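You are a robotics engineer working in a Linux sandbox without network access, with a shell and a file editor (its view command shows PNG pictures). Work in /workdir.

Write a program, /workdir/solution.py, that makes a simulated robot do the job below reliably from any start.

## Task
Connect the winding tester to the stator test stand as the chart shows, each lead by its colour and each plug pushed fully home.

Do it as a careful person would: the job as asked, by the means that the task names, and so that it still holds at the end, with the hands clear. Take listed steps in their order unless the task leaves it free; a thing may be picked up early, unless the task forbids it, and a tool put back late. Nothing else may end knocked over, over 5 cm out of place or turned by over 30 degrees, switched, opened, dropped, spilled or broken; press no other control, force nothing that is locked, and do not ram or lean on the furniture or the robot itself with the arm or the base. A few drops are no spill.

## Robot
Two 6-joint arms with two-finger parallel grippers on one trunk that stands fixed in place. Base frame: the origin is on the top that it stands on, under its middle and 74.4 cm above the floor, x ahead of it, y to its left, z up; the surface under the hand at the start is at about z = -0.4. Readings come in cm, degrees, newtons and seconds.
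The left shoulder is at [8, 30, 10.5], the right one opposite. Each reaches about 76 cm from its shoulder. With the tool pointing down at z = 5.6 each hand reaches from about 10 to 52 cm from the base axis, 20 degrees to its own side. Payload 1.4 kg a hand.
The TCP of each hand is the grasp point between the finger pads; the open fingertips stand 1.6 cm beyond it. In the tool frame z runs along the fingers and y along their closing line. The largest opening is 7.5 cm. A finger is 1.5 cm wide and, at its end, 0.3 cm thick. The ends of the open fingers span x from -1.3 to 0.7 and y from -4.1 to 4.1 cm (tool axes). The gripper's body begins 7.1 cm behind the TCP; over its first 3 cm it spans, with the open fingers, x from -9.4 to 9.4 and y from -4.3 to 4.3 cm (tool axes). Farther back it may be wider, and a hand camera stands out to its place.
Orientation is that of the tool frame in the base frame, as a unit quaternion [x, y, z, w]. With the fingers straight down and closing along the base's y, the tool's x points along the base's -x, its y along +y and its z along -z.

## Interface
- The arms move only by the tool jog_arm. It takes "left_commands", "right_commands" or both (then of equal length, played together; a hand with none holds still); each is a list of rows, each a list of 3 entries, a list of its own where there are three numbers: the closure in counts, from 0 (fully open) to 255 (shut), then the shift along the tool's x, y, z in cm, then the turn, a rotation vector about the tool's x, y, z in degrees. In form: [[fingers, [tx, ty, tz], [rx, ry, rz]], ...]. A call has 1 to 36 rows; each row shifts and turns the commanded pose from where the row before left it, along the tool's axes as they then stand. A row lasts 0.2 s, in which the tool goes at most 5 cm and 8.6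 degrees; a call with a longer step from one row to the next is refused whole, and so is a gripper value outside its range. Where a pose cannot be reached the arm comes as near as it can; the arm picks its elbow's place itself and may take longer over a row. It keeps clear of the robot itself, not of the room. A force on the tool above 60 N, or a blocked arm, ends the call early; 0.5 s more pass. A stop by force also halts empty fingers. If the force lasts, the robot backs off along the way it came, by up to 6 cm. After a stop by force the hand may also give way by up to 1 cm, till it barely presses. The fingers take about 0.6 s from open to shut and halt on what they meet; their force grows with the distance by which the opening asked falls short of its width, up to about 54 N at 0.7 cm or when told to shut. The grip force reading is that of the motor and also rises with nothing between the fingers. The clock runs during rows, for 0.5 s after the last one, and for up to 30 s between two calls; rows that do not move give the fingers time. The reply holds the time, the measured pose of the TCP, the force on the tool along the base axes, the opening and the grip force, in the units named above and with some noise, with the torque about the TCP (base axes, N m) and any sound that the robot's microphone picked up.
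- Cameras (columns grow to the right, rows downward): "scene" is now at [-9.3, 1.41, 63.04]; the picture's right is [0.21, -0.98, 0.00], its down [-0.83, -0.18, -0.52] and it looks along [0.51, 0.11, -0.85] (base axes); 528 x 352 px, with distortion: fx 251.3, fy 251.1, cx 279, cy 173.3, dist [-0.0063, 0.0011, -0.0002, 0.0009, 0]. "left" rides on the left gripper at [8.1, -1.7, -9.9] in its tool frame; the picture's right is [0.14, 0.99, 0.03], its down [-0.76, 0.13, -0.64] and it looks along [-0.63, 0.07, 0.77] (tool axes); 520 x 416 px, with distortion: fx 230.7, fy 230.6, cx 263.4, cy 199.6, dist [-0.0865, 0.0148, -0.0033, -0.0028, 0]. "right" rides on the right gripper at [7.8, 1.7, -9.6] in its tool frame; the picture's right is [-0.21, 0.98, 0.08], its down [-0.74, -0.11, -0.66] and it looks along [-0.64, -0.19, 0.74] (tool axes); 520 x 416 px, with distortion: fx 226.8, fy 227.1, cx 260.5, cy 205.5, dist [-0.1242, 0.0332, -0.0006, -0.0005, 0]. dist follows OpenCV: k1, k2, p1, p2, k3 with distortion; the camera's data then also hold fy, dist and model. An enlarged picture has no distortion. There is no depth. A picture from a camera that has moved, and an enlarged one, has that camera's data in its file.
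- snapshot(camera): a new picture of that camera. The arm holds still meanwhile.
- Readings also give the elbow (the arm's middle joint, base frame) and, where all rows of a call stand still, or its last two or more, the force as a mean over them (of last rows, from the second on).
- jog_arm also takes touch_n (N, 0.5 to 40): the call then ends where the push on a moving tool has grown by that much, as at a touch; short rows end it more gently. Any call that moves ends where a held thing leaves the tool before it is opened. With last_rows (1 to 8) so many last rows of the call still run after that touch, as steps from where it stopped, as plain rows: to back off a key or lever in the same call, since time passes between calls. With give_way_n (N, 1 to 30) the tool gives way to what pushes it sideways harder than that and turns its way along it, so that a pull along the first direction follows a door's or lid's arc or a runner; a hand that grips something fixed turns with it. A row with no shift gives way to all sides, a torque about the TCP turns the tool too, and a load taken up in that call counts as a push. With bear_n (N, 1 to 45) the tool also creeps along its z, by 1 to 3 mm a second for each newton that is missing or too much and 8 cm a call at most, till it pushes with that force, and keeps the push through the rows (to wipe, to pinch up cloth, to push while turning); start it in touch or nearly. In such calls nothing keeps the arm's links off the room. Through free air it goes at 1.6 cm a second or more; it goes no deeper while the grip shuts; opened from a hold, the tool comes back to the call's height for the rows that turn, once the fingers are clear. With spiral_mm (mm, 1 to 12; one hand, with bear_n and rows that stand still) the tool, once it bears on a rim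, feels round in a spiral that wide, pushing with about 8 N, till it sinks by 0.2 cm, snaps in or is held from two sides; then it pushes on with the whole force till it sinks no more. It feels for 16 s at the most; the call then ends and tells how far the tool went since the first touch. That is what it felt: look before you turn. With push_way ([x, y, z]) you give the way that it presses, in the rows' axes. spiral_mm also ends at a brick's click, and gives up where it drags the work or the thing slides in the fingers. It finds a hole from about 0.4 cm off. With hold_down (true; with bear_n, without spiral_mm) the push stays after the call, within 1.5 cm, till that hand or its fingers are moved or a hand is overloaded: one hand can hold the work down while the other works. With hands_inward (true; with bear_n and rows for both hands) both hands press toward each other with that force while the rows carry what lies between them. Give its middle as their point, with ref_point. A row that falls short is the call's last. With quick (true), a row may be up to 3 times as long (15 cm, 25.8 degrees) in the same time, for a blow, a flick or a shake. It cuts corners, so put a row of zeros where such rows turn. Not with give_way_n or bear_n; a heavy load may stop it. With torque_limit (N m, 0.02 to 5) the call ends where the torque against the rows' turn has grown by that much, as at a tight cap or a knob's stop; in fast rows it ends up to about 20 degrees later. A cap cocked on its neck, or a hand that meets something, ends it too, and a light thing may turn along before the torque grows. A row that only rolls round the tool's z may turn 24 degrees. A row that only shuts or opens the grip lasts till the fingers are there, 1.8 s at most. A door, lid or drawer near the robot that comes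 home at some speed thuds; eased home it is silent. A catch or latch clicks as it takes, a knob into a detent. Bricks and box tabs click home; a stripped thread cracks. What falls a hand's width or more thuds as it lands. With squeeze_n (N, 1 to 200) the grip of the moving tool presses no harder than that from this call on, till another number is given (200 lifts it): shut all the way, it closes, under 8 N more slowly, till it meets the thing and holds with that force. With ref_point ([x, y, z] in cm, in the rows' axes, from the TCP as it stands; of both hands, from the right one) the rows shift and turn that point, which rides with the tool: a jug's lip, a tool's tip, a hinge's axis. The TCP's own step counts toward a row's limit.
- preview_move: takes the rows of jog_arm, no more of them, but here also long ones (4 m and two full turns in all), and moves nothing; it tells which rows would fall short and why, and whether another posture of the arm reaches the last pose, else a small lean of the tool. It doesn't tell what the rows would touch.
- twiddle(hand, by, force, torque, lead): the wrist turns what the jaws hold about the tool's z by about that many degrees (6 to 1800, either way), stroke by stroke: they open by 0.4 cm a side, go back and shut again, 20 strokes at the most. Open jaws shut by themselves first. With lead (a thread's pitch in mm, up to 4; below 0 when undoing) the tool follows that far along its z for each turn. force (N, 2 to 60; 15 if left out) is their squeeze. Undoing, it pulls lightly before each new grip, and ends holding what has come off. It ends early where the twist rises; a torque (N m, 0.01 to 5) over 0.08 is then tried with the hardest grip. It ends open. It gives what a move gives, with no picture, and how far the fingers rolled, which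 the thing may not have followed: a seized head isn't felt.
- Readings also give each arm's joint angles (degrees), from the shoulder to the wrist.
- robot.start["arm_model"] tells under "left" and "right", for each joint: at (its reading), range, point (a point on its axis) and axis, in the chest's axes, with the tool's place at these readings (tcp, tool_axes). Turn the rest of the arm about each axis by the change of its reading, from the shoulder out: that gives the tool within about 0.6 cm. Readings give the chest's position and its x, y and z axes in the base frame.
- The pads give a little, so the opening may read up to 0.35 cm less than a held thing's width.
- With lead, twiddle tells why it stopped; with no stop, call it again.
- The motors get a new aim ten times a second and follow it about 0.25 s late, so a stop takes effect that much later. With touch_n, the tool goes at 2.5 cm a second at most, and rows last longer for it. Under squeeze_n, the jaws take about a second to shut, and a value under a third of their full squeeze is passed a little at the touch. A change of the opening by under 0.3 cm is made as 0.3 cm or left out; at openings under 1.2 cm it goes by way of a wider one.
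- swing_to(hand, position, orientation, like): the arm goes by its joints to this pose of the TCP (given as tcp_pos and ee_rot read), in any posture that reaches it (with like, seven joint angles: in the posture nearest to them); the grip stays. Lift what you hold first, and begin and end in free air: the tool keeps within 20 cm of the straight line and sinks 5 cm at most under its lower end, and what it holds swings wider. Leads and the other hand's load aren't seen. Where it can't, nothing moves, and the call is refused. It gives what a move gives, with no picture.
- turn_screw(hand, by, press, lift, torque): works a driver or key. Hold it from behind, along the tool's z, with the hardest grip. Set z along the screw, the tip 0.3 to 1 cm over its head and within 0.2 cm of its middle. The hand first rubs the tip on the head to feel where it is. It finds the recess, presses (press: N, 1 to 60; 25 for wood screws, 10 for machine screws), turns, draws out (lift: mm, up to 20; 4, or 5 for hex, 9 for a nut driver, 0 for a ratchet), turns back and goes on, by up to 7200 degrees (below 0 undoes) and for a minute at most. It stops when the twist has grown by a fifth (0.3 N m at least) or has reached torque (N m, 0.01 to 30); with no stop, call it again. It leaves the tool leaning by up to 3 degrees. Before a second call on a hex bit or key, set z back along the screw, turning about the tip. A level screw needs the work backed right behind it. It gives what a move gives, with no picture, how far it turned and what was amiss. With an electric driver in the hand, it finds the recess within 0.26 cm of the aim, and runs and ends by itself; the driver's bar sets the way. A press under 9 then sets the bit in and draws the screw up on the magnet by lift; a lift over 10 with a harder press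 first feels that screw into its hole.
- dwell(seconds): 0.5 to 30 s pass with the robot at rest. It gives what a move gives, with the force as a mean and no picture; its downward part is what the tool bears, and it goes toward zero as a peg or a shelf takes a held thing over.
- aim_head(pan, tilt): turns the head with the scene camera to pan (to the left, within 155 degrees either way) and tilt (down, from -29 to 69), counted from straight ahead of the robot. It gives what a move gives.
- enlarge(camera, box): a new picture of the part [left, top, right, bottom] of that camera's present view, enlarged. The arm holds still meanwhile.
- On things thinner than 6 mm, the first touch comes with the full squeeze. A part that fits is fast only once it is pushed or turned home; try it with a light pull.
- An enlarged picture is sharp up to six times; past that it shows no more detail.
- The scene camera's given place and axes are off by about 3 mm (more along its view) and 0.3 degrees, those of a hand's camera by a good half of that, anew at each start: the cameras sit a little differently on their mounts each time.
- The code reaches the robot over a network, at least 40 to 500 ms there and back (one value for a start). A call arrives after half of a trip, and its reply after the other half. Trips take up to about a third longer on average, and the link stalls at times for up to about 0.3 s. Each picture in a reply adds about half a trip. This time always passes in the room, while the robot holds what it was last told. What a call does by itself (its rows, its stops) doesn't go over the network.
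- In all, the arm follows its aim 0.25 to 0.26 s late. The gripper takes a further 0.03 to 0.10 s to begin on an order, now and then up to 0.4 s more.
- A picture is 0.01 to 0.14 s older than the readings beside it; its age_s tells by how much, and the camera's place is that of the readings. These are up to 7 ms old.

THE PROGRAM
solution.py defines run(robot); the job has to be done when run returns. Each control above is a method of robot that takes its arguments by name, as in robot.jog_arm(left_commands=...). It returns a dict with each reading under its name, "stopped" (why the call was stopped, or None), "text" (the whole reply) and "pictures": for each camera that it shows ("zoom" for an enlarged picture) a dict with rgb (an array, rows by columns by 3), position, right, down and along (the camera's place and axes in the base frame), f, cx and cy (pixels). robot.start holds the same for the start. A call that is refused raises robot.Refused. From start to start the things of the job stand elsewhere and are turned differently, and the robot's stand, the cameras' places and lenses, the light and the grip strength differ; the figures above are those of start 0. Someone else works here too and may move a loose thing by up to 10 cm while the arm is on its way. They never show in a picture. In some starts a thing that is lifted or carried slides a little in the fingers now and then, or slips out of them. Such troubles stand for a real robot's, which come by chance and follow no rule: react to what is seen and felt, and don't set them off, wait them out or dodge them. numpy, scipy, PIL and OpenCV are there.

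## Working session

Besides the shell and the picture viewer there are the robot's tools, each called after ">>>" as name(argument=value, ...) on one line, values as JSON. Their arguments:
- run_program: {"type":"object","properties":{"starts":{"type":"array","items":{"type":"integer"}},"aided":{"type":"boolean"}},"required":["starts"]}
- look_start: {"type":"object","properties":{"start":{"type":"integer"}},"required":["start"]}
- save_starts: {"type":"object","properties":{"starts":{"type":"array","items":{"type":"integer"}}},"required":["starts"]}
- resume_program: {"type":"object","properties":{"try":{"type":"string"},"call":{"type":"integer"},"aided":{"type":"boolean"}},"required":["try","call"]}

Start 0 reads:
time_s: 0.0
left_tcp_pos: [39.77, 29.44, 11.62]
left_ee_rot: [-0.001, 1.0, -0.004, -0.006]
left_contact_force: [0.3, -0.9, -0.3]
left_ft_torque: [-0.02, -0.02, 0.03]
left_width: 7.5
left_grip_force: 0.1
left_joint angles: [0.6, 25.3, 0.0, 75.7, 79.8, 89.5, 0.7]
left_elbow: [19.31, 29.9, 34.41]
right_tcp_pos: [39.72, -29.43, 12.14]
right_ee_rot: [0.001, 1.0, 0.006, -0.013]
right_contact_force: [-0.4, 0.0, 0.0]
right_ft_torque: [-0.01, -0.01, 0.0]
right_width: 7.5
right_grip_force: 0.1
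right_joint angles: [0.5, 26.0, 0.0, 73.6, 81.8, 89.3, 0.7]
right_elbow: [19.6, -29.9, 34.2]
chest position: [-0.0, 0.01, 10.49]
chest axes: [[1.0, 0.0, 0.0], [0.0, 1.0, 0.0], [0.0, 0.0, 1.0]]
head pan, tilt: [11.9, 58.4]
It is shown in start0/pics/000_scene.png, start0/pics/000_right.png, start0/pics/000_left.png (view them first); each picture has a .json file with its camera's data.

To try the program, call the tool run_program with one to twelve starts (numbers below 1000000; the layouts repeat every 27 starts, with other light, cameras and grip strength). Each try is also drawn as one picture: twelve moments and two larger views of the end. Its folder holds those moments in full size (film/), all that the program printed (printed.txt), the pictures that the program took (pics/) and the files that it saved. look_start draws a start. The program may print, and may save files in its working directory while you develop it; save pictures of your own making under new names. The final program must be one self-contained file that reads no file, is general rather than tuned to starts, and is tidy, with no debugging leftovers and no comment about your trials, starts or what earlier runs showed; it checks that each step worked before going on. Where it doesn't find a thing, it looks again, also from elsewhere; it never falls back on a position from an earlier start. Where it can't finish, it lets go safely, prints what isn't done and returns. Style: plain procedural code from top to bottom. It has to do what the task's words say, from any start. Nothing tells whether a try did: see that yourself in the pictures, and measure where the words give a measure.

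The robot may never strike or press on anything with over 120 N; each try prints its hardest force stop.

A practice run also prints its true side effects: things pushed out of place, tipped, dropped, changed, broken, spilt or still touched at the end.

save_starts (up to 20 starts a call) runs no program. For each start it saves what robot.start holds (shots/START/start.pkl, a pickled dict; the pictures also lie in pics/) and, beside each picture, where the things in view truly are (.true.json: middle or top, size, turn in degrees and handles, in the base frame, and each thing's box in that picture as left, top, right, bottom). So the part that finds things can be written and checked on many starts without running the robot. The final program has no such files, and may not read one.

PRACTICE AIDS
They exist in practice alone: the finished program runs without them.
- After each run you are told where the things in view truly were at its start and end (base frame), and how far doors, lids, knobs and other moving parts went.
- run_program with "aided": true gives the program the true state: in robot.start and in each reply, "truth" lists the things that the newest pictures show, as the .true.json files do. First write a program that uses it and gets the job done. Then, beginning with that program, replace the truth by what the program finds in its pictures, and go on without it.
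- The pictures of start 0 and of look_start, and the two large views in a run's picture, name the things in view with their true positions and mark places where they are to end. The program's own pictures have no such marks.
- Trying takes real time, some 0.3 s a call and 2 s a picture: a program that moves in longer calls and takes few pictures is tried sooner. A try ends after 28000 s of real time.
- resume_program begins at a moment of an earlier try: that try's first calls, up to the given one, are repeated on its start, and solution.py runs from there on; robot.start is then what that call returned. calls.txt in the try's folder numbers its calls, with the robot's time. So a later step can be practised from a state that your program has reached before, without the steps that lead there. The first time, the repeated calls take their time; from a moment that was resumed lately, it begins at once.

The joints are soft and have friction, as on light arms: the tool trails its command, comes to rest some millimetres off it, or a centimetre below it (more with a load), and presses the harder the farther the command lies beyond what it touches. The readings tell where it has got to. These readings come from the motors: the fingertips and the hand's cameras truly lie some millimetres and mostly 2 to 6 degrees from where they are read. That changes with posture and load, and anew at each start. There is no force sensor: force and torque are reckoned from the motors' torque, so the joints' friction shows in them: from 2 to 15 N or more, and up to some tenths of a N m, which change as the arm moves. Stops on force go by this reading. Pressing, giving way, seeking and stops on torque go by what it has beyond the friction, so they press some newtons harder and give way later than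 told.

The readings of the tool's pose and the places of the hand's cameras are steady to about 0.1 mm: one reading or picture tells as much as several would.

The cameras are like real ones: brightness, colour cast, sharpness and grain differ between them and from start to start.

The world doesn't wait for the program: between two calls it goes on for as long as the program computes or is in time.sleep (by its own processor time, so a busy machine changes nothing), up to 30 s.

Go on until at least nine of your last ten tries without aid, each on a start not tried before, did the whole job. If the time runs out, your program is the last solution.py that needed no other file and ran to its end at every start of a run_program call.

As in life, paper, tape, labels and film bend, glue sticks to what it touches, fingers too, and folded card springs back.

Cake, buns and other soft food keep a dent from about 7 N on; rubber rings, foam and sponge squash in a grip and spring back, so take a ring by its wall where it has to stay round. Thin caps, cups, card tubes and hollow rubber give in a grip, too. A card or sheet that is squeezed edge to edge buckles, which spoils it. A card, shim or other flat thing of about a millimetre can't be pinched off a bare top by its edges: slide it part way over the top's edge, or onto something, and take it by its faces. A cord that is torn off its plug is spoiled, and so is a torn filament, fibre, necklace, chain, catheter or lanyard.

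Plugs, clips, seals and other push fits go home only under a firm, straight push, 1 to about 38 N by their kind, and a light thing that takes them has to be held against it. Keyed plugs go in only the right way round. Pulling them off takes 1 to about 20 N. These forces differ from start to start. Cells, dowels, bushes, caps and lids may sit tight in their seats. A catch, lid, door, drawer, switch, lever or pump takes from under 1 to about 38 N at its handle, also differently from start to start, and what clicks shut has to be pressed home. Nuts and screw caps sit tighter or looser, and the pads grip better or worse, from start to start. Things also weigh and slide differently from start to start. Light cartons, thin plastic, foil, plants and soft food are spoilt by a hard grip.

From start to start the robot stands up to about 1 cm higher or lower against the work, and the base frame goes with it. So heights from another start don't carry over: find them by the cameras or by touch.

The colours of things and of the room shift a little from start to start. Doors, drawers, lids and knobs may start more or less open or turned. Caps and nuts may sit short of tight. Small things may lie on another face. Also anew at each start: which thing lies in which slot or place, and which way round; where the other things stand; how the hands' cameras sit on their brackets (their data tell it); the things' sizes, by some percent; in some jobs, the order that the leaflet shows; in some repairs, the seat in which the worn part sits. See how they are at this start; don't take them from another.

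```bash
cd /workdir; ls -laR . | head -50; for f in start0/pics/*.json; do echo $f; cat $f; echo; done
```

```text
.:
total 16
drwxr-xr-x  4 agent agent 4096 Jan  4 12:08 .
drwxr-xr-x 22 root  root  4096 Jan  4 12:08 ..
drwxr-xr-x  2 agent agent 4096 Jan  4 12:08 pics
drwxr-xr-x  3 agent agent 4096 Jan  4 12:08 start0

./pics:
total 8
drwxr-xr-x 2 agent agent 4096 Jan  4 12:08 .
drwxr-xr-x 4 agent agent 4096 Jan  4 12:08 ..

./start0:
total 12
drwxr-xr-x 3 agent agent 4096 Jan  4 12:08 .
drwxr-xr-x 4 agent agent 4096 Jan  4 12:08 ..
drwxr-xr-x 2 agent agent 4096 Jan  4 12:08 pics

./start0/pics:
total 868
drwxr-xr-x 2 agent agent   4096 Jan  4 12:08 .
drwxr-xr-x 3 agent agent   4096 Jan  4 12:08 ..
-rw-r--r-- 1 agent agent    274 Jan  1  1970 000_left.json
-rw-r--r-- 1 agent agent 271899 Jan  1  1970 000_left.png
-rw-r--r-- 1 agent agent    277 Jan  1  1970 000_right.json
-rw-r--r-- 1 agent agent 272118 Jan  1  1970 000_right.png
-rw-r--r-- 1 agent agent    271 Jan  1  1970 000_scene.json
-rw-r--r-- 1 agent agent 315767 Jan  1  1970 000_scene.png
start0/pics/000_left.json
{"position": [31.7, 27.91, 21.67], "right": [-0.1455, 0.9886, -0.0386], "down": [0.7697, 0.1376, 0.6235], "along": [0.6217, 0.0609, -0.7809], "f": 230.7, "cx": 263.4, "cy": 199.6, "fy": 230.6, "dist": [-0.0865, 0.0148, -0.0033, -0.0028, 0], "model": "radial", "age_s": 0.02}
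start0/pics/000_right.json
{"position": [32.04, -27.83, 22.05], "right": [0.2069, 0.976, -0.0678], "down": [0.7586, -0.1162, 0.6412], "along": [0.6179, -0.1842, -0.7644], "f": 226.8, "cx": 260.5, "cy": 205.5, "fy": 227.1, "dist": [-0.1242, 0.0332, -0.0006, -0.0005, 0], "model": "radial", "age_s": 0.018}
start0/pics/000_scene.json
{"position": [-9.3, 1.41, 63.04], "right": [0.2058, -0.9786, 0.0], "down": [-0.8339, -0.1753, -0.5232], "along": [0.512, 0.1077, -0.8522], "f": 251.3, "cx": 279.0, "cy": 173.3, "fy": 251.1, "dist": [-0.0063, 0.0011, -0.0002, 0.0009, 0], "model": "radial", "age_s": 0.016}
```

View /workdir/start0/pics/000_scene.png

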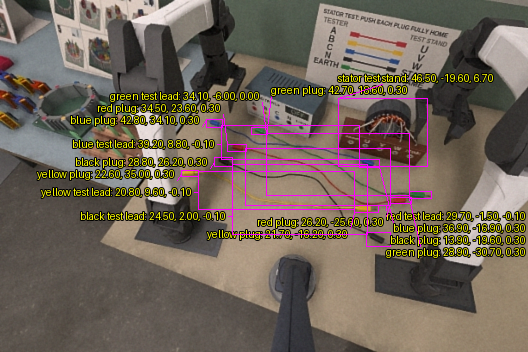

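View /workdir/start0/pics/000_right.png

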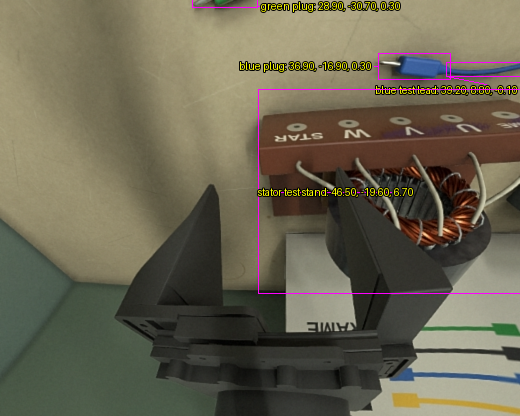

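View /workdir/start0/pics/000_left.png

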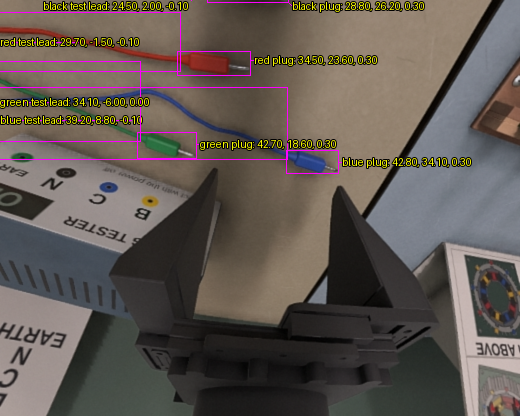

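>>> save_starts(starts=[0,1,2,3,4,5,6,7,8,9,10,11,12,13,14,15,16,17,18,19])

```text
shots/0: start.pkl, pics/000_scene.true.json, pics/000_right.true.json, pics/000_left.true.json
shots/1: start.pkl, pics/000_scene.true.json, pics/000_right.true.json, pics/000_left.true.json
shots/2: start.pkl, pics/000_scene.true.json, pics/000_right.true.json, pics/000_left.true.json
shots/3: start.pkl, pics/000_scene.true.json, pics/000_right.true.json, pics/000_left.true.json
shots/4: start.pkl, pics/000_scene.true.json, pics/000_right.true.json, pics/000_left.true.json
shots/5: start.pkl, pics/000_scene.true.json, pics/000_right.true.json, pics/000_left.true.json
shots/6: start.pkl, pics/000_scene.true.json, pics/000_right.true.json, pics/000_left.true.json
shots/7: start.pkl, pics/000_scene.true.json, pics/000_right.true.json, pics/000_left.true.json
shots/8: start.pkl, pics/000_scene.true.json, pics/000_right.true.json, pics/000_left.true.json
shots/9: start.pkl, pics/000_scene.true.json, pics/000_right.true.json, pics/000_left.true.json
shots/10: start.pkl, pics/000_scene.true.json, pics/000_right.true.json, pics/000_left.true.json
shots/11: start.pkl, pics/000_scene.true.json, pics/000_right.true.json, pics/000_left.true.json
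shots/12: start.pkl, pics/000_scene.true.json, pics/000_right.true.json, pics/000_left.true.json
shots/13: start.pkl, pics/000_scene.true.json, pics/000_right.true.json, pics/000_left.true.json
shots/14: start.pkl, pics/000_scene.true.json, pics/000_right.true.json, pics/000_left.true.json
shots/15: start.pkl, pics/000_scene.true.json, pics/000_right.true.json, pics/000_left.true.json
start 16: the simulator could not run this start; take another
shots/17: start.pkl, pics/000_scene.true.json, pics/000_right.true.json, pics/000_left.true.json
shots/18: start.pkl, pics/000_scene.true.json, pics/000_right.true.json, pics/000_left.true.json
shots/19: start.pkl, pics/000_scene.true.json, pics/000_right.true.json, pics/000_left.true.json
```

```bash
cd /workdir; ls -R shots/0 pics | head -30; cat shots/0/pics/*scene*.true.json; nproc; free -g; python3 -c "
import sys; print(sys.version)
import cv2, scipy, numpy; print(cv2.__version__, scipy.__version__, numpy.__version__)"; pip list 2>/dev/null
```

```text
pics:

shots/0:
pics
start.pkl

shots/0/pics:
000_left.json
000_left.png
000_left.true.json
000_right.json
000_right.png
000_right.true.json
000_scene.json
000_scene.png
000_scene.true.json
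{"time_s": 0.0, "things": [{"name": "red test lead", "centre": [29.7, -1.5, -0.1], "corners": [[34.4, 20.7, 0.3], [25.3, -22.8, 0.3], [25.3, -22.8, 0.3], [34.4, 20.7, 0.3]], "top_z": 0.3, "box": [245, 148, 390, 205]}, {"name": "red plug", "centre": [34.5, 23.6, 0.3], "size": [1.4, 1.4, 6.0], "yaw": -155.0, "tilt": 90, "foot_top_z": [-0.4, 1.0], "box": [227, 144, 246, 151]}, {"name": "red plug", "centre": [26.2, -25.6, 0.3], "size": [1.4, 1.4, 6.0], "yaw": -178.0, "tilt": 90, "foot_top_z": [-0.4, 1.0], "box": [390, 197, 411, 203]}, {"name": "yellow test lead", "centre": [20.8, 9.6, -0.1], "corners": [[23.4, 32.2, 0.3], [23.4, 32.2, 0.3], [21.4, -13.3, 0.4], [21.4, -13.3, 0.4]], "top_z": 0.4, "box": [198, 171, 354, 209]}, {"name": "yellow plug", "centre": [22.6, 35.0, 0.3], "size": [1.4, 1.4, 6.0], "yaw": -155.0, "tilt": 90, "foot_top_z": [-0.4, 1.0], "box": [181, 170, 198, 176]}, {"name": "yellow plug", "centre": [21.7, -16.2, 0.3], "size": [1.4, 1.4, 6.0], "yaw": -84.0, "tilt": 89, "foot_top_z": [-0.4, 1.1], "box": [354, 205, 378, 212]}, {"name": "blue test lead", "centre": [39.2, 8.8, -0.1], "corners": [[42.2, 31.2, 0.3], [42.2, 31.2, 0.3], [37.6, -14.1, 0.3], [37.6, -14.1, 0.3]], "top_z": 0.3, "box": [221, 125, 359, 159]}, {"name": "blue plug", "centre": [42.8, 34.1, 0.3], "size": [1.4, 1.4, 6.0], "yaw": -35.0, "tilt": 90, "foot_top_z": [-0.4, 1.0], "box": [206, 119, 222, 127]}, {"name": "blue plug", "centre": [36.9, -16.9, 0.3], "size": [1.4, 1.4, 6.0], "yaw": -52.0, "tilt": 90, "foot_top_z": [-0.4, 1.0], "box": [359, 159, 379, 167]}, {"name": "black test lead", "centre": [24.5, 2.0, -0.1], "corners": [[28.0, 23.4, 0.3], [14.9, -16.8, 0.3], [14.9, -16.8, 0.3], [28.0, 23.4, 0.3]], "top_z": 0.3, "box": [232, 164, 367, 234]}, {"name": "black plug", "centre": [28.8, 26.2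, 0.3], "size": [1.4, 1.4, 6.0], "yaw": -85.0, "tilt": 90, "foot_top_z": [-0.4, 1.0], "box": [214, 157, 232, 166]}, {"name": "black plug", "centre": [13.9, -19.6, 0.3], "size": [1.4, 1.4, 6.0], "yaw": -178.0, "tilt": 90, "foot_top_z": [-0.4, 1.0], "box": [366, 232, 390, 246]}, {"name": "green test lead", "centre": [34.1, -6.0, 0.0], "corners": [[41.8, 15.8, 0.3], [28.6, -27.8, 0.3], [28.6, -27.8, 0.3], [41.8, 15.8, 0.3]], "top_z": 0.3, "box": [266, 133, 409, 195]}, {"name": "green plug", "centre": [42.7, 18.6, 0.3], "size": [1.4, 1.4, 6.0], "yaw": -144.0, "tilt": 90, "foot_top_z": [-0.4, 1.0], "box": [251, 127, 267, 134]}, {"name": "green plug", "centre": [28.9, -30.7, 0.3], "size": [1.4, 1.4, 6.0], "yaw": -22.0, "tilt": 90, "foot_top_z": [-0.4, 1.0], "box": [409, 191, 431, 198]}, {"name": "stator test stand", "centre": [46.5, -19.6, 6.7], "size": [23.4, 12.7, 14.2], "yaw": -96.0, "tilt": 0, "foot_top_z": [-0.4, 13.8], "box": [338, 98, 427, 166]}]}2
               total        used        free      shared  buff/cache   available
Mem:               3           0           3           0           0           3
Swap:              0           0           0
3.13.15 (main, Aug  5 2026, 12:25:43) [GCC 15.3.0]
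4.12.0 1.16.1 2.3.5
```

>>> save_starts(starts=[20,21,22,23,24,25,26,27,28,29,30,31,32,33,34,35,36,37,43,54])

```text
shots/20: start.pkl, pics/000_scene.true.json, pics/000_right.true.json, pics/000_left.true.json
shots/21: start.pkl, pics/000_scene.true.json, pics/000_right.true.json, pics/000_left.true.json
shots/22: start.pkl, pics/000_scene.true.json, pics/000_right.true.json, pics/000_left.true.json
shots/23: start.pkl, pics/000_scene.true.json, pics/000_right.true.json, pics/000_left.true.json
shots/24: start.pkl, pics/000_scene.true.json, pics/000_right.true.json, pics/000_left.true.json
shots/25: start.pkl, pics/000_scene.true.json, pics/000_right.true.json, pics/000_left.true.json
shots/26: start.pkl, pics/000_scene.true.json, pics/000_right.true.json, pics/000_left.true.json
shots/27: start.pkl, pics/000_scene.true.json, pics/000_right.true.json, pics/000_left.true.json
shots/28: start.pkl, pics/000_scene.true.json, pics/000_right.true.json, pics/000_left.true.json
shots/29: start.pkl, pics/000_scene.true.json, pics/000_right.true.json, pics/000_left.true.json
shots/30: start.pkl, pics/000_scene.true.json, pics/000_right.true.json, pics/000_left.true.json
shots/31: start.pkl, pics/000_scene.true.json, pics/000_right.true.json, pics/000_left.true.json
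shots/32: start.pkl, pics/000_scene.true.json, pics/000_right.true.json, pics/000_left.true.json
shots/33: start.pkl, pics/000_scene.true.json, pics/000_right.true.json, pics/000_left.true.json
shots/34: start.pkl, pics/000_scene.true.json, pics/000_right.true.json, pics/000_left.true.json
shots/35: start.pkl, pics/000_scene.true.json, pics/000_right.true.json, pics/000_left.true.json
shots/36: start.pkl, pics/000_scene.true.json, pics/000_right.true.json, pics/000_left.true.json
shots/37: start.pkl, pics/000_scene.true.json, pics/000_right.true.json, pics/000_left.true.json
shots/43: start.pkl, pics/000_scene.true.json, pics/000_right.true.json, pics/000_left.true.json
shots/54: start.pkl, pics/000_scene.true.json, pics/000_right.true.json, pics/000_left.true.json
```

```bash
cd /workdir; mkdir -p view dev; python3 -c "
import pickle, pprint
d=pickle.load(open('shots/0/start.pkl','rb'))
for k,v in d.items():
    if k=='pictures':
        for c,p in v.items():
            print(c,{a:(b if a!='rgb' else b.shape) for a,b in p.items()})
    else: print(k, repr(v))
"
cat > dev/mont.py <<'E'
import sys, cv2, numpy as np
def mont(ims, cols, out, scale=1.0, labels=None):
    ims=[cv2.imread(i) if isinstance(i,str) else i for i in ims]
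    if scale!=1: ims=[cv2.resize(i,None,fx=scale,fy=scale,interpolation=cv2.INTER_CUBIC if scale>1 else cv2.INTER_AREA) for i in ims]
    h=max(i.shape[0] for i in ims); w=max(i.shape[1] for i in ims)
    rows=(len(ims)+cols-1)//cols
    M=np.zeros((rows*h,cols*w,3),np.uint8)
    for k,i in enumerate(ims):
        if i.ndim==2: i=cv2.cvtColor(i,cv2.COLOR_GRAY2BGR)
        i=np.ascontiguousarray(i).copy()
        if labels: cv2.putText(i,str(labels[k]),(3,14),0,0.5,(0,255,255),1,cv2.LINE_AA)
        M[k//cols*h:k//cols*h+i.shape[0],k%cols*w:k%cols*w+i.shape[1]]=i
    cv2.imwrite(out,M)
if __name__=='__main__':
    mont(sys.argv[4:],int(sys.argv[2]),sys.argv[1],float(sys.argv[3]),labels=[s[-28:] for s in sys.argv[4:]])
E
python3 dev/mont.py view/m1.png 3 1 shots/{0,1,2,3,4,5,6,7,8}/pics/000_scene.png
python3 dev/mont.py view/m2.png 3 1 shots/{9,10,11,12,13,14,15,17,18}/pics/000_scene.png
```

```text
stopped None
text 'time_s: 0.0\nleft_tcp_pos: [39.77, 29.44, 11.62]\nleft_ee_rot: [-0.001, 1.0, -0.004, -0.006]\nleft_contact_force: [0.3, -0.9, -0.3]\nleft_ft_torque: [-0.02, -0.02, 0.03]\nleft_width: 7.5\nleft_grip_force: 0.1\nleft_joint angles: [0.6, 25.3, 0.0, 75.7, 79.8, 89.5, 0.7]\nleft_elbow: [19.31, 29.9, 34.41]\nright_tcp_pos: [39.72, -29.43, 12.14]\nright_ee_rot: [0.001, 1.0, 0.006, -0.013]\nright_contact_force: [-0.4, 0.0, 0.0]\nright_ft_torque: [-0.01, -0.01, 0.0]\nright_width: 7.5\nright_grip_force: 0.1\nright_joint angles: [0.5, 26.0, 0.0, 73.6, 81.8, 89.3, 0.7]\nright_elbow: [19.6, -29.9, 34.2]\nchest position: [-0.0, 0.01, 10.49]\nchest axes: [[1.0, 0.0, 0.0], [0.0, 1.0, 0.0], [0.0, 0.0, 1.0]]\nhead pan, tilt: [11.9, 58.4]'
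time_s 0.0
left_tcp_pos [39.77, 29.44, 11.62]
left_ee_rot [-0.001, 1.0, -0.004, -0.006]
left_contact_force [0.3, -0.9, -0.3]
left_ft_torque [-0.02, -0.02, 0.03]
left_width 7.5
left_grip_force 0.1
left_joint angles [0.6, 25.3, 0.0, 75.7, 79.8, 89.5, 0.7]
left_elbow [19.31, 29.9, 34.41]
right_tcp_pos [39.72, -29.43, 12.14]
right_ee_rot [0.001, 1.0, 0.006, -0.013]
right_contact_force [-0.4, 0.0, 0.0]
right_ft_torque [-0.01, -0.01, 0.0]
right_width 7.5
right_grip_force 0.1
right_joint angles [0.5, 26.0, 0.0, 73.6, 81.8, 89.3, 0.7]
right_elbow [19.6, -29.9, 34.2]
chest position [-0.0, 0.01, 10.49]
chest axes [[1.0, 0.0, 0.0], [0.0, 1.0, 0.0], [0.0, 0.0, 1.0]]
head pan, tilt [11.9, 58.4]
scene {'position': array([-9.3 ,  1.41, 63.04]), 'right': array([ 0.2058, -0.9786,  0.    ]), 'down': array([-0.8339, -0.1753, -0.5232]), 'along': array([ 0.512 ,  0.1077, -0.8522]), 'f': 251.3, 'cx': 279.0, 'cy': 173.3, 'fy': 251.1, 'dist': array([-0.0063,  0.0011, -0.0002,  0.0009,  0.    ]), 'model': 'radial', 'age_s': 0.016, 'rgb': (352, 528, 3)}
right {'position': array([ 32.04, -27.83,  22.05]), 'right': array([ 0.2069,  0.976 , -0.0678]), 'down': array([ 0.7586, -0.1162,  0.6412]), 'along': array([ 0.6179, -0.1842, -0.7644]), 'f': 226.8, 'cx': 260.5, 'cy': 205.5, 'fy': 227.1, 'dist': array([-0.1242,  0.0332, -0.0006, -0.0005,  0.    ]), 'model': 'radial', 'age_s': 0.018, 'rgb': (416, 520, 3)}
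left {'position': array([31.7 , 27.91, 21.67]), 'right': array([-0.1455,  0.9886, -0.0386]), 'down': array([0.7697, 0.1376, 0.6235]), 'along': array([ 0.6217,  0.0609, -0.7809]), 'f': 230.7, 'cx': 263.4, 'cy': 199.6, 'fy': 230.6, 'dist': array([-0.0865,  0.0148, -0.0033, -0.0028,  0.    ]), 'model': 'radial', 'age_s': 0.02, 'rgb': (416, 520, 3)}
arm_model {'left': {'at': [0.58, 25.25, 0.0, 75.68, 79.77, 89.46, 0.66], 'range': [[-148.0, 173.0], [-88.0, 118.0], [0.0, 0.0], [2.0, 175.0], [-88.0, 88.0], [2.0, 178.0], [-118.0, 118.0]], 'point': [[6.0, 30.0, -4.09], [8.0, 29.98, 0.0], [8.0, 29.98, 0.0], [19.26, 29.86, 23.88], [44.45, 29.61, 25.13], [48.31, 29.57, 17.68], [44.32, 29.58, 14.2]], 'axis': [[0.0, 0.0, -1.0], [0.01, 1.0, 0.0], [0.0, 0.0, 0.0], [0.01, 1.0, 0.0], [0.01, 1.0, 0.0], [0.9999, -0.01, -0.0123], [0.0124, 0.0093, 0.9999]], 'slides': [False, False, False, False, False, False, False], 'tcp': [39.76, 29.45, 1.15], 'tool_axes': [[-0.9999, -0.0016, 0.0124], [-0.0017, 1.0, -0.0093], [-0.0124, -0.0093, -0.9999]]}, 'right': {'at': [0.54, 26.01, 0.0, 73.63, 81.83, 89.33, 0.69], 'range': [[-148.0, 173.0], [-88.0, 118.0], [0.0, 0.0], [2.0, 175.0], [-88.0, 88.0], [2.0, 178.0], [-118.0, 118.0]], 'point': [[6.0, -30.0, -4.09], [8.0, -29.98, 0.0], [8.0, -29.98, 0.0], [19.58, -29.87, 23.73], [44.73, -29.63, 25.54], [48.49, -29.6, 18.05], [44.45, -29.6, 14.62]], 'axis': [[0.0, 0.0, 1.0], [-0.0094, 1.0, 0.0], [0.0, 0.0, 0.0], [-0.0094, 1.0, 0.0], [-0.0094, 1.0, 0.0], [-0.9996, -0.0094, 0.0256], [-0.0257, 0.0115, -0.9996]], 'slides': [False, False, False, False, False, False, False], 'tcp': [39.72, -29.43, 1.64], 'tool_axes': [[-0.9997, 0.0026, 0.0257], [0.0029, 0.9999, 0.0114], [-0.0257, 0.0115, -0.9996]]}}
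```

View /workdir/view/m1.png

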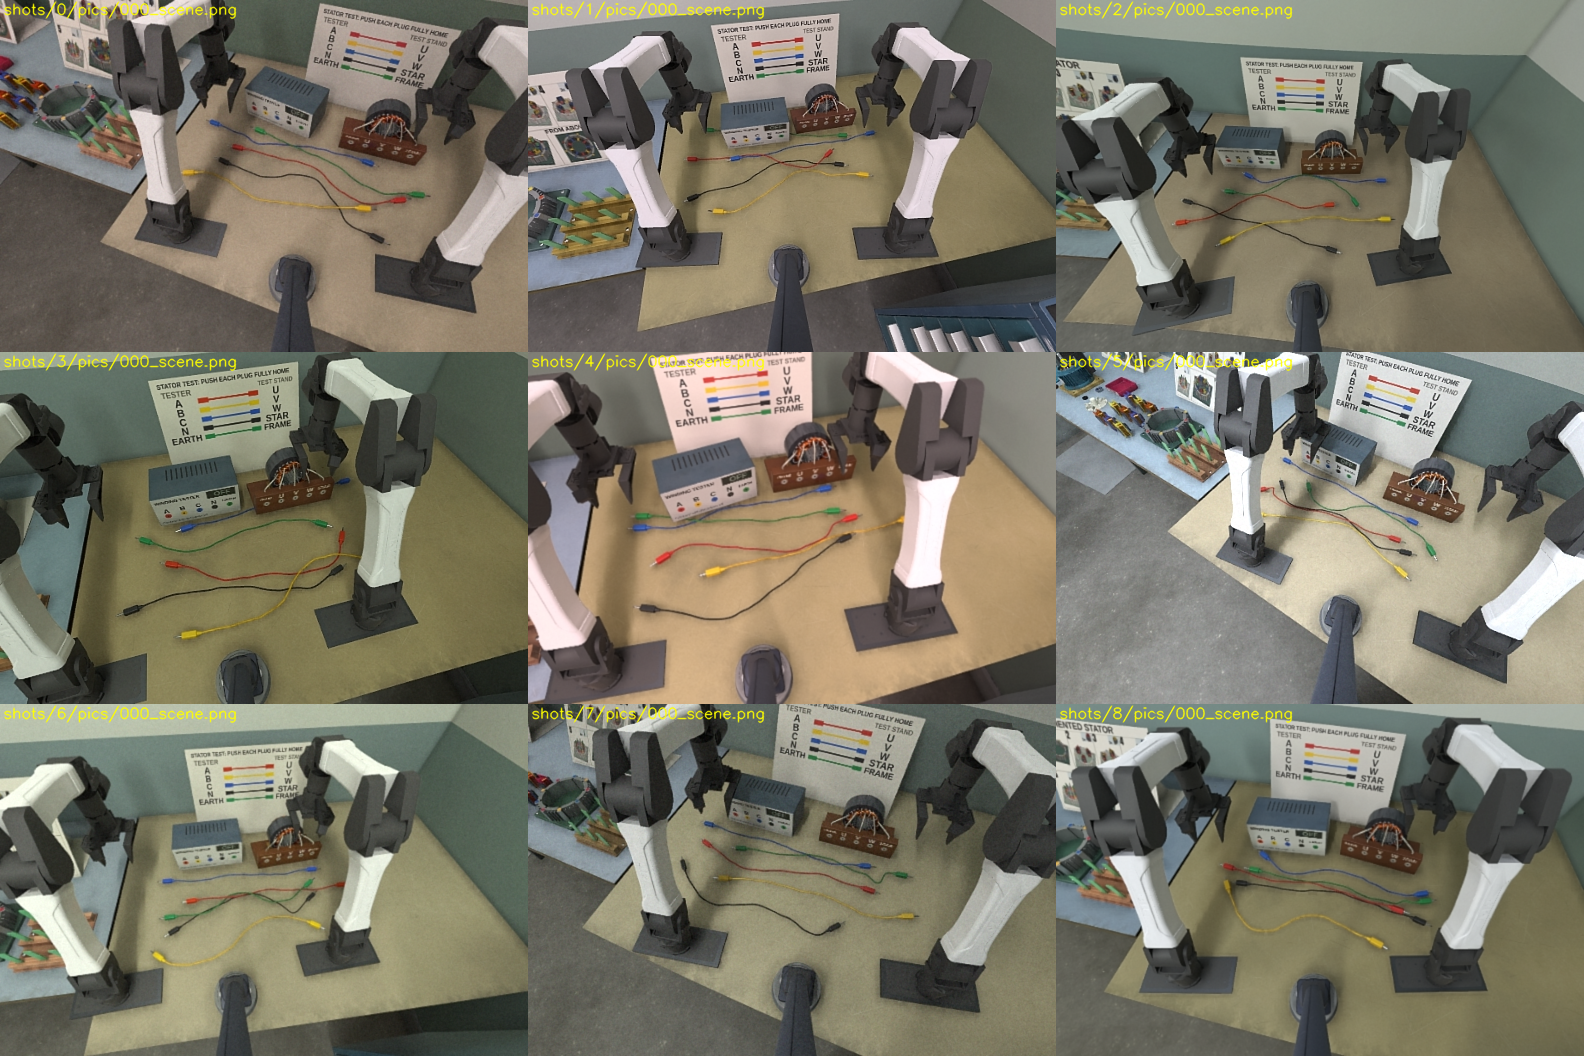

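View /workdir/view/m2.png

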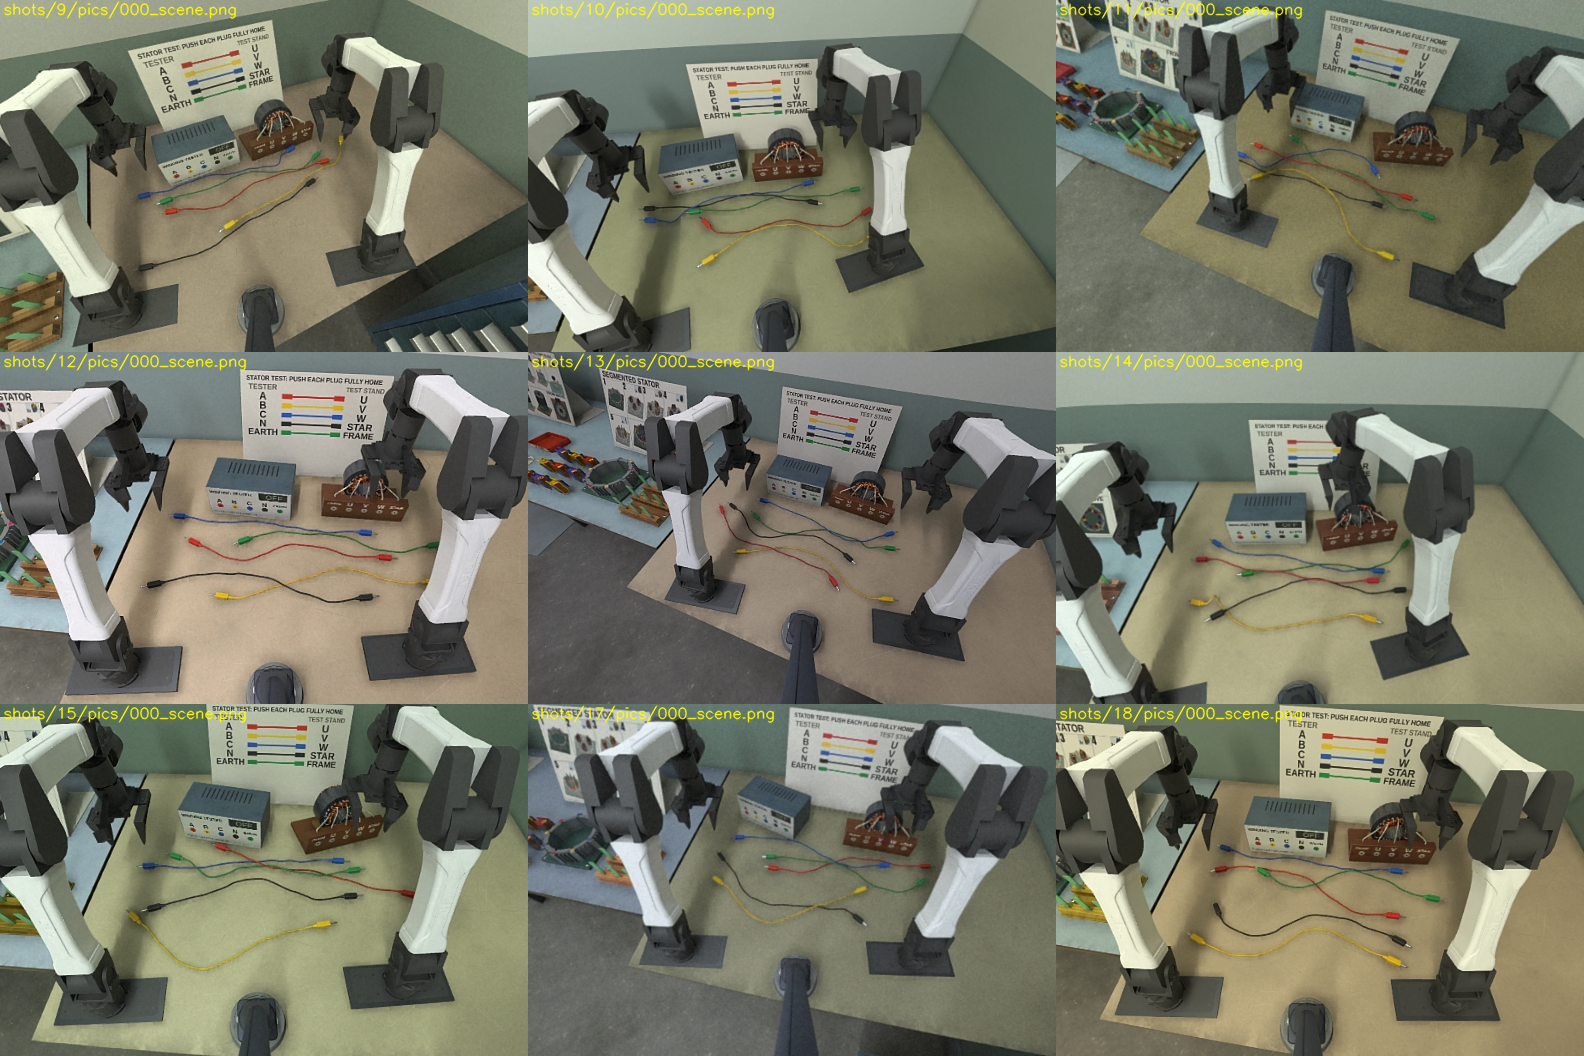

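```bash
cd /workdir; python3 dev/mont.py view/m1.png 3 1 shots/{19,20,21,22,23,24,25,26,27,43,54,28}/pics/000_scene.png
python3 - <<'E'
import json,glob,os,pickle
for s in sorted(int(x) for x in os.listdir('shots')):
    T={}
    if not os.path.exists(f'shots/{s}/start.pkl'): continue
    for c in ['scene','left','right']:
        for t in json.load(open(f'shots/{s}/pics/000_{c}.true.json'))['things']:
            T[(t['name'],tuple(t['centre']))]=t
    d=pickle.load(open(f'shots/{s}/start.pkl','rb'))
    p=d['pictures']['scene']
    print(s,'cam',p['position'],p['f'],p['rgb'].shape,d['pictures']['left']['rgb'].shape,d['pictures']['left']['f'], [ (t['name'],t['centre'],t.get('size'),t.get('yaw')) for t in T.values() if 'plug' not in t['name'] and 'lead' not in t['name']])
    if s<28 or s in (43,54): print('    ',' '.join(f"{t['name'][:3]}({t['centre'][0]:.0f},{t['centre'][1]:.0f},{t['centre'][2]:.1f})" for t in T.values() if 'plug' in t['name']), set(tuple(t['size']) for t in T.values() if 'plug' in t['name']))
E
```

```text
0 cam [-9.3   1.41 63.04] 251.3 (352, 528, 3) (416, 520, 3) 230.7 [('stator test stand', [46.5, -19.6, 6.7], [23.4, 12.7, 14.2], -96.0)]
     red(34,24,0.3) red(26,-26,0.3) yel(23,35,0.3) yel(22,-16,0.3) blu(43,34,0.3) blu(37,-17,0.3) bla(29,26,0.3) bla(14,-20,0.3) gre(43,19,0.3) gre(29,-31,0.3) {(1.4, 1.4, 6.0)}
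1 cam [-9.02 -0.27 63.2 ] 220.8 (352, 528, 3) (416, 520, 3) 227.8 [('winding tester', [48.3, 10.4, 4.8], [22.8, 12.4, 10.7], -83.0)]
     red(36,33,-0.2) red(38,-16,-0.1) yel(17,21,-0.2) yel(28,-26,-0.2) blu(36,18,-0.2) blu(46,-33,-0.2) bla(21,30,-0.2) bla(32,-19,-0.2) gre(50,30,-0.2) gre(46,-22,-0.2) {(1.3, 1.3, 5.9)}
2 cam [-8.51 -1.14 63.94] 212.2 (352, 528, 3) (416, 520, 3) 241.6 [('stator test stand', [47.5, -15.2, 6.7], [22.6, 12.3, 13.8], -97.0)]
     red(29,37,0.6) red(28,-12,0.5) yel(20,22,0.5) yel(20,-29,0.5) blu(46,17,0.5) blu(35,-33,0.5) bla(37,37,0.5) bla(13,-9,0.5) gre(39,23,0.5) gre(27,-20,0.5) {(1.3, 1.3, 5.8)}
3 cam [-8.81 -1.83 63.72] 273.5 (352, 528, 3) (416, 520, 3) 227.7 [('stator test stand', [47.5, -24.1, 7.3], [23.5, 12.7, 14.3], -89.0), ('phase separator', [27.6, 44.3, 4.5], [1.9, 0.2, 7.9], -91.0)]
     red(30,13,0.6) red(28,-34,0.6) yel(12,10,0.6) blu(41,8,0.6) blu(47,-44,0.6) bla(20,23,0.6) bla(18,-28,0.6) gre(39,20,0.6) gre(33,-30,0.6) {(1.4, 1.4, 6.1)}
4 cam [-8.79 -1.21 63.58] 291.9 (352, 528, 3) (416, 520, 3) 210.6 [('stator test stand', [53.1, -20.4, 6.9], [24.0, 13.0, 14.6], -86.0)]
     red(29,21,0.3) red(33,-28,0.3) yel(24,9,0.3) yel(31,-43,0.3) blu(39,28,0.3) blu(44,-24,0.3) bla(17,23,0.3) bla(28,-25,0.3) gre(43,27,0.3) gre(36,-24,0.3) {(1.4, 1.4, 6.2)}
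5 cam [-9.94  2.53 62.76] 219.1 (352, 528, 3) (416, 520, 3) 217.3 [('winding tester', [52.6, 21.0, 4.7], [23.9, 13.0, 11.2], -100.0), ('stator test stand', [49.0, -12.3, 6.4], [23.9, 13.0, 14.6], -93.0)]
     red(29,41,0.2) red(28,-8,-0.1) yel(18,-12,-0.1) blu(46,40,-0.1) blu(37,-12,-0.1) bla(35,36,-0.1) bla(25,-12,-0.1) gre(38,26,-0.1) gre(29,-19,-0.1) {(1.4, 1.4, 6.2)}
6 cam [-8.98 -1.2  63.36] 221.9 (352, 528, 3) (416, 520, 3) 200.8 [('stator test stand', [47.0, -24.9, 6.2], [23.2, 12.6, 14.1], -87.0)]
     red(30,11,-0.2) red(28,-41,-0.2) yel(14,20,-0.2) yel(15,-27,-0.2) blu(40,19,-0.2) blu(36,-33,-0.2) bla(20,16,-0.2) bla(26,-29,-0.2) gre(25,18,-0.2) gre(31,-30,-0.2) {(1.4, 1.4, 6.0)}
7 cam [-9.19  1.16 63.12] 260.0 (352, 528, 3) (416, 520, 3) 214.8 [('winding tester', [51.8, 17.5, 4.3], [22.3, 12.1, 10.4], -100.0)]
     red(37,34,-0.2) red(28,-16,-0.2) yel(25,25,-0.2) yel(22,-26,-0.2) blu(44,36,-0.2) blu(36,-15,-0.2) bla(28,38,-0.2) bla(16,-8,-0.2) gre(37,23,-0.2) gre(35,-26,-0.2) {(1.3, 1.3, 5.8)}
8 cam [-8.890e+00 -4.000e-02  6.335e+01] 253.9 (352, 528, 3) (416, 520, 3) 246.2 [('stator test stand', [45.1, -21.8, 6.9], [23.8, 12.9, 14.5], -110.0)]
     red(38,26,0.4) red(23,-23,0.7) yel(31,25,0.4) yel(13,-16,0.4) blu(43,16,0.4) blu(28,-32,0.4) bla(32,22,0.4) bla(19,-29,0.4) gre(37,18,0.4) gre(26,-32,0.4) {(1.4, 1.4, 6.1)}
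9 cam [-8.8  -1.46 63.65] 243.2 (352, 528, 3) (416, 520, 3) 241.2 [('winding tester', [49.1, 12.2, 5.4], [23.6, 12.8, 11.0], -76.0)]
     red(31,22,0.6) red(40,-29,0.6) yel(23,5,0.6) yel(49,-38,0.6) blu(38,30,0.6) blu(48,-19,0.6) bla(16,27,0.6) bla(33,-22,0.6) gre(35,23,0.6) gre(43,-27,0.6) {(1.4, 1.4, 6.1)}
10 cam [-8.79 -2.29 63.91] 236.4 (352, 528, 3) (416, 520, 3) 273.8 [('stator test stand', [46.9, -15.9, 6.5], [23.1, 12.5, 14.1], -101.0), ('winding tester', [51.3, 11.5, 4.9], [23.1, 12.5, 10.8], -92.0)]
     red(32,14,0.1) red(21,-34,0.1) yel(20,14,0.1) blu(38,30,0.2) blu(37,-21,0.1) bla(42,30,0.1) bla(29,-20,0.1) gre(37,17,0.1) gre(30,-34,0.1) {(1.3, 1.3, 6.0)}
11 cam [-9.58  2.09 62.94] 229.7 (352, 528, 3) (416, 520, 3) 233.3 [('winding tester', [50.8, 16.8, 4.8], [22.7, 12.3, 10.6], -93.0), ('stator test stand', [47.4, -13.2, 6.4], [22.7, 12.3, 13.8], -77.0)]
     red(32,36,0.2) red(28,-16,0.2) yel(21,31,0.2) yel(10,-13,0.2) blu(27,40,0.2) blu(35,-4,0.2) bla(23,-8,0.2) gre(40,25,0.2) gre(24,-22,0.2) {(1.3, 1.3, 5.9)}
12 cam [-8.6  -0.41 63.72] 298.9 (352, 528, 3) (416, 520, 3) 213.2 [('stator test stand', [48.5, -26.9, 5.8], [22.2, 12.0, 13.5], -98.0)]
     red(37,20,-0.3) red(29,-30,-0.3) yel(21,12,-0.3) yel(22,-39,-0.3) blu(46,25,-0.3) blu(37,-26,-0.3) bla(25,28,-0.3) bla(19,-22,-0.3) gre(36,7,-0.3) gre(32,-43,-0.3) {(1.3, 1.3, 5.7)}
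13 cam [-8.95  1.34 63.43] 212.4 (352, 528, 3) (416, 520, 3) 216.1 [('stator test stand', [50.0, -15.8, 5.9], [22.6, 12.2, 13.7], -104.0)]
     red(37,37,-0.3) red(16,-8,-0.3) yel(21,24,-0.3) yel(14,-24,-0.3) blu(44,22,-0.3) blu(37,-26,-0.3) bla(39,34,-0.3) bla(25,-12,-0.3) gre(36,23,-0.3) gre(31,-26,-0.3) {(1.3, 1.3, 5.8)}
14 cam [-8.24 -1.86 64.54] 258.8 (352, 528, 3) (416, 520, 3) 238.0 [('stator test stand', [44.9, -26.4, 7.0], [23.4, 12.7, 14.2], -92.0)]
     red(44,22,0.6) red(25,-26,0.6) yel(30,22,1.2) yel(15,-21,0.6) blu(50,18,0.6) blu(28,-29,0.6) bla(25,17,0.6) bla(21,-32,0.6) gre(36,9,0.6) gre(36,-41,0.6) {(1.4, 1.4, 6.0)}
15 cam [-8.82 -0.46 63.44] 291.8 (352, 528, 3) (416, 520, 3) 238.6 [('stator test stand', [50.5, -24.7, 6.5], [22.7, 12.3, 13.8], -76.0)]
     red(46,9,0.2) red(27,-40,0.2) yel(25,29,0.2) yel(20,-17,0.2) blu(40,28,0.2) blu(39,-24,0.2) bla(27,24,0.2) bla(28,-25,0.2) gre(43,21,0.3) gre(36,-28,0.3) {(1.3, 1.3, 5.9)}
17 cam [-9.32  0.26 62.88] 235.6 (352, 528, 3) (416, 520, 3) 263.0 [('stator test stand', [47.5, -27.1, 6.5], [22.3, 12.1, 13.5], -101.0)]
     red(33,8,0.3) red(35,-42,0.3) yel(28,25,0.3) yel(26,-20,0.3) blu(45,21,0.3) blu(35,-28,0.3) bla(37,26,0.3) bla(16,-18,0.3) gre(37,10,0.3) gre(30,-39,0.3) {(1.3, 1.3, 5.8)}
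18 cam [-8.84  0.11 63.39] 280.4 (352, 528, 3) (416, 520, 3) 242.9 [('stator test stand', [50.5, -23.9, 6.6], [23.2, 12.5, 14.1], -92.0)]
     red(41,25,0.2) red(26,-22,0.2) yel(19,27,0.2) yel(14,-20,0.2) blu(49,26,0.2) blu(41,-26,0.2) bla(28,24,0.2) bla(19,-23,0.2) gre(40,13,0.2) gre(32,-34,0.2) {(1.4, 1.4, 6.0)}
19 cam [-8.08 -0.86 64.53] 233.9 (352, 528, 3) (416, 520, 3) 269.4 [('stator test stand', [45.6, -28.4, 6.4], [23.3, 12.6, 14.2], -101.0), ('phase separator', [28.3, 51.4, 4.1], [2.1, 0.2, 8.5], -98.0)]
     red(37,19,-0.1) red(24,-27,-0.1) yel(23,10,-0.1) blu(52,24,-0.1) blu(32,-23,-0.1) bla(31,25,-0.1) bla(22,-26,-0.1) gre(40,13,-0.1) gre(30,-32,-0.1) {(1.4, 1.4, 6.0)}
20 cam [-8.57 -1.12 63.85] 234.4 (352, 528, 3) (416, 520, 3) 250.6 [('stator test stand', [44.8, -24.4, 6.6], [22.3, 12.1, 13.6], -87.0)]
     red(30,24,0.4) red(19,-25,0.4) yel(16,31,0.4) yel(22,-14,0.4) blu(34,16,0.4) blu(34,-35,0.4) bla(29,28,0.4) bla(17,-15,0.4) gre(39,20,0.4) gre(29,-30,0.4) {(1.3, 1.3, 5.8)}
21 cam [-8.76  0.27 63.51] 278.6 (352, 528, 3) (416, 520, 3) 238.9 [('stator test stand', [50.1, -19.4, 6.8], [23.4, 12.7, 14.2], -103.0)]
     red(37,20,0.3) red(26,-26,0.3) yel(31,34,0.3) yel(20,-10,0.3) blu(41,35,0.3) blu(36,-16,0.3) bla(36,25,0.3) bla(17,-22,0.3) gre(52,27,0.4) gre(37,-24,0.3) {(1.4, 1.4, 6.0)}
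22 cam [-8.94 -1.04 63.38] 215.3 (352, 528, 3) (416, 520, 3) 249.3 [('stator test stand', [45.6, -25.8, 6.1], [22.5, 12.2, 13.7], -113.0)]
     red(49,26,-0.1) red(32,-24,-0.1) yel(25,30,-0.1) yel(15,-16,-0.1) blu(45,10,-0.1) blu(31,-40,-0.1) bla(31,20,-0.1) bla(20,-27,-0.1) gre(36,15,-0.1) gre(23,-32,-0.1) {(1.3, 1.3, 5.8)}
23 cam [-9.15 -1.46 63.22] 263.8 (352, 528, 3) (416, 520, 3) 235.0 [('stator test stand', [53.2, -15.6, 5.9], [22.4, 12.1, 13.6], -95.0)]
     red(28,26,-0.3) red(34,-25,-0.3) yel(18,8,-0.3) yel(37,-41,-0.3) blu(39,29,-0.3) blu(35,-23,-0.3) bla(23,22,-0.3) bla(26,-27,-0.3) gre(32,13,-0.3) gre(42,-35,-0.3) {(1.3, 1.3, 5.8)}
24 cam [-8.94 -0.98 63.37] 223.9 (352, 528, 3) (416, 520, 3) 254.4 [('stator test stand', [44.6, -24.0, 6.1], [22.2, 12.0, 13.5], -88.0)]
     red(30,31,0.0) red(14,-13,0.0) yel(22,24,0.0) yel(19,-27,0.0) blu(38,20,0.0) blu(31,-28,0.0) bla(32,20,0.0) bla(28,-32,0.0) gre(35,11,0.0) gre(37,-41,0.0) {(1.3, 1.3, 5.7)}
25 cam [-9.44 -1.72 62.97] 239.5 (352, 528, 3) (416, 520, 3) 219.3 [('stator test stand', [45.5, -26.3, 6.3], [23.4, 12.7, 14.2], -86.0), ('phase separator', [29.0, 44.3, 3.7], [1.9, 0.2, 7.9], -95.0)]
     red(28,25,-0.1) red(26,-26,-0.1) yel(14,6,-0.1) blu(40,21,-0.1) blu(31,-29,-0.1) bla(14,18,-0.1) bla(18,-32,-0.1) gre(34,8,-0.1) gre(34,-44,-0.1) {(1.4, 1.4, 6.0)}
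26 cam [-8.62 -0.77 63.73] 279.7 (352, 528, 3) (416, 520, 3) 259.9 [('stator test stand', [45.8, -16.7, 7.0], [23.2, 12.5, 14.1], -105.0)]
     red(27,35,0.6) red(27,-15,0.6) yel(20,24,0.6) yel(13,-18,0.6) blu(40,20,0.6) blu(34,-32,0.6) bla(32,19,0.6) bla(22,-26,0.6) gre(42,27,0.6) gre(33,-24,0.6) {(1.4, 1.4, 6.0)}
27 cam [-8.68  0.31 63.6 ] 205.3 (352, 528, 3) (416, 520, 3) 264.9 [('stator test stand', [46.5, -19.6, 6.7], [23.4, 12.7, 14.2], -96.0)]
     red(34,24,0.3) red(26,-26,0.3) yel(23,35,0.3) yel(22,-16,0.3) blu(43,34,0.3) blu(37,-17,0.3) bla(29,26,0.3) bla(14,-20,0.3) gre(44,18,0.3) gre(29,-31,0.3) {(1.4, 1.4, 6.0)}
28 cam [-8.98  0.09 63.24] 218.3 (352, 528, 3) (416, 520, 3) 239.1 [('winding tester', [48.3, 10.4, 4.8], [22.8, 12.4, 10.7], -83.0)]
29 cam [-8.58  1.03 63.83] 218.7 (352, 528, 3) (416, 520, 3) 201.0 [('stator test stand', [47.5, -15.2, 6.7], [22.6, 12.3, 13.8], -97.0)]
30 cam [-9.38 -2.14 63.17] 265.9 (352, 528, 3) (416, 520, 3) 223.1 [('stator test stand', [48.1, -24.2, 7.3], [23.5, 12.7, 14.3], -89.0), ('phase separator', [27.6, 44.3, 4.5], [1.9, 0.2, 7.9], -91.0)]
31 cam [-8.24 -0.66 64.25] 213.0 (352, 528, 3) (416, 520, 3) 227.9 [('stator test stand', [53.1, -20.4, 6.9], [24.0, 13.0, 14.6], -86.0)]
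32 cam [-9.38  2.39 63.26] 259.9 (352, 528, 3) (416, 520, 3) 253.3 [('winding tester', [52.6, 21.0, 4.7], [23.9, 13.0, 11.2], -100.0), ('stator test stand', [49.0, -12.3, 6.4], [23.9, 13.0, 14.6], -93.0)]
33 cam [-9.02 -0.92 63.26] 281.9 (352, 528, 3) (416, 520, 3) 238.3 [('stator test stand', [47.0, -24.9, 6.2], [23.2, 12.6, 14.1], -87.0)]
34 cam [-9.03  1.29 63.31] 210.3 (352, 528, 3) (416, 520, 3) 233.3 [('winding tester', [51.8, 17.5, 4.3], [22.3, 12.1, 10.4], -100.0)]
35 cam [-8.35 -0.71 64.1 ] 214.3 (352, 528, 3) (416, 520, 3) 226.0 [('stator test stand', [45.1, -21.8, 6.9], [23.8, 12.9, 14.5], -110.0)]
36 cam [-9.17 -1.11 63.13] 260.8 (352, 528, 3) (416, 520, 3) 254.4 [('winding tester', [49.1, 12.2, 5.4], [23.6, 12.8, 11.0], -76.0)]
37 cam [-8.51 -0.92 63.89] 232.4 (352, 528, 3) (416, 520, 3) 229.5 [('stator test stand', [46.9, -15.9, 6.5], [23.1, 12.5, 14.1], -101.0)]
43 cam [-8.86 -0.25 63.38] 264.3 (352, 528, 3) (416, 520, 3) 206.5 [('stator test stand', [50.4, -20.4, 6.5], [23.1, 12.5, 14.0], -73.0)]
     red(39,12,0.2) red(42,-39,0.2) yel(17,20,0.2) yel(18,-31,0.2) blu(23,23,0.2) blu(34,-26,0.2) bla(12,19,0.2) bla(28,-26,0.2) gre(36,24,0.2) gre(42,-27,0.2) {(1.3, 1.3, 6.0)}
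54 cam [-8.88  1.16 63.47] 238.5 (352, 528, 3) (416, 520, 3) 205.8 [('stator test stand', [46.5, -19.6, 6.7], [23.4, 12.7, 14.2], -96.0)]
     red(34,24,0.3) red(26,-26,0.3) yel(23,35,0.3) yel(22,-16,0.3) blu(43,34,0.3) blu(37,-17,0.3) bla(29,26,0.3) bla(14,-20,0.3) gre(44,18,0.3) gre(29,-31,0.3) {(1.4, 1.4, 6.0)}
```

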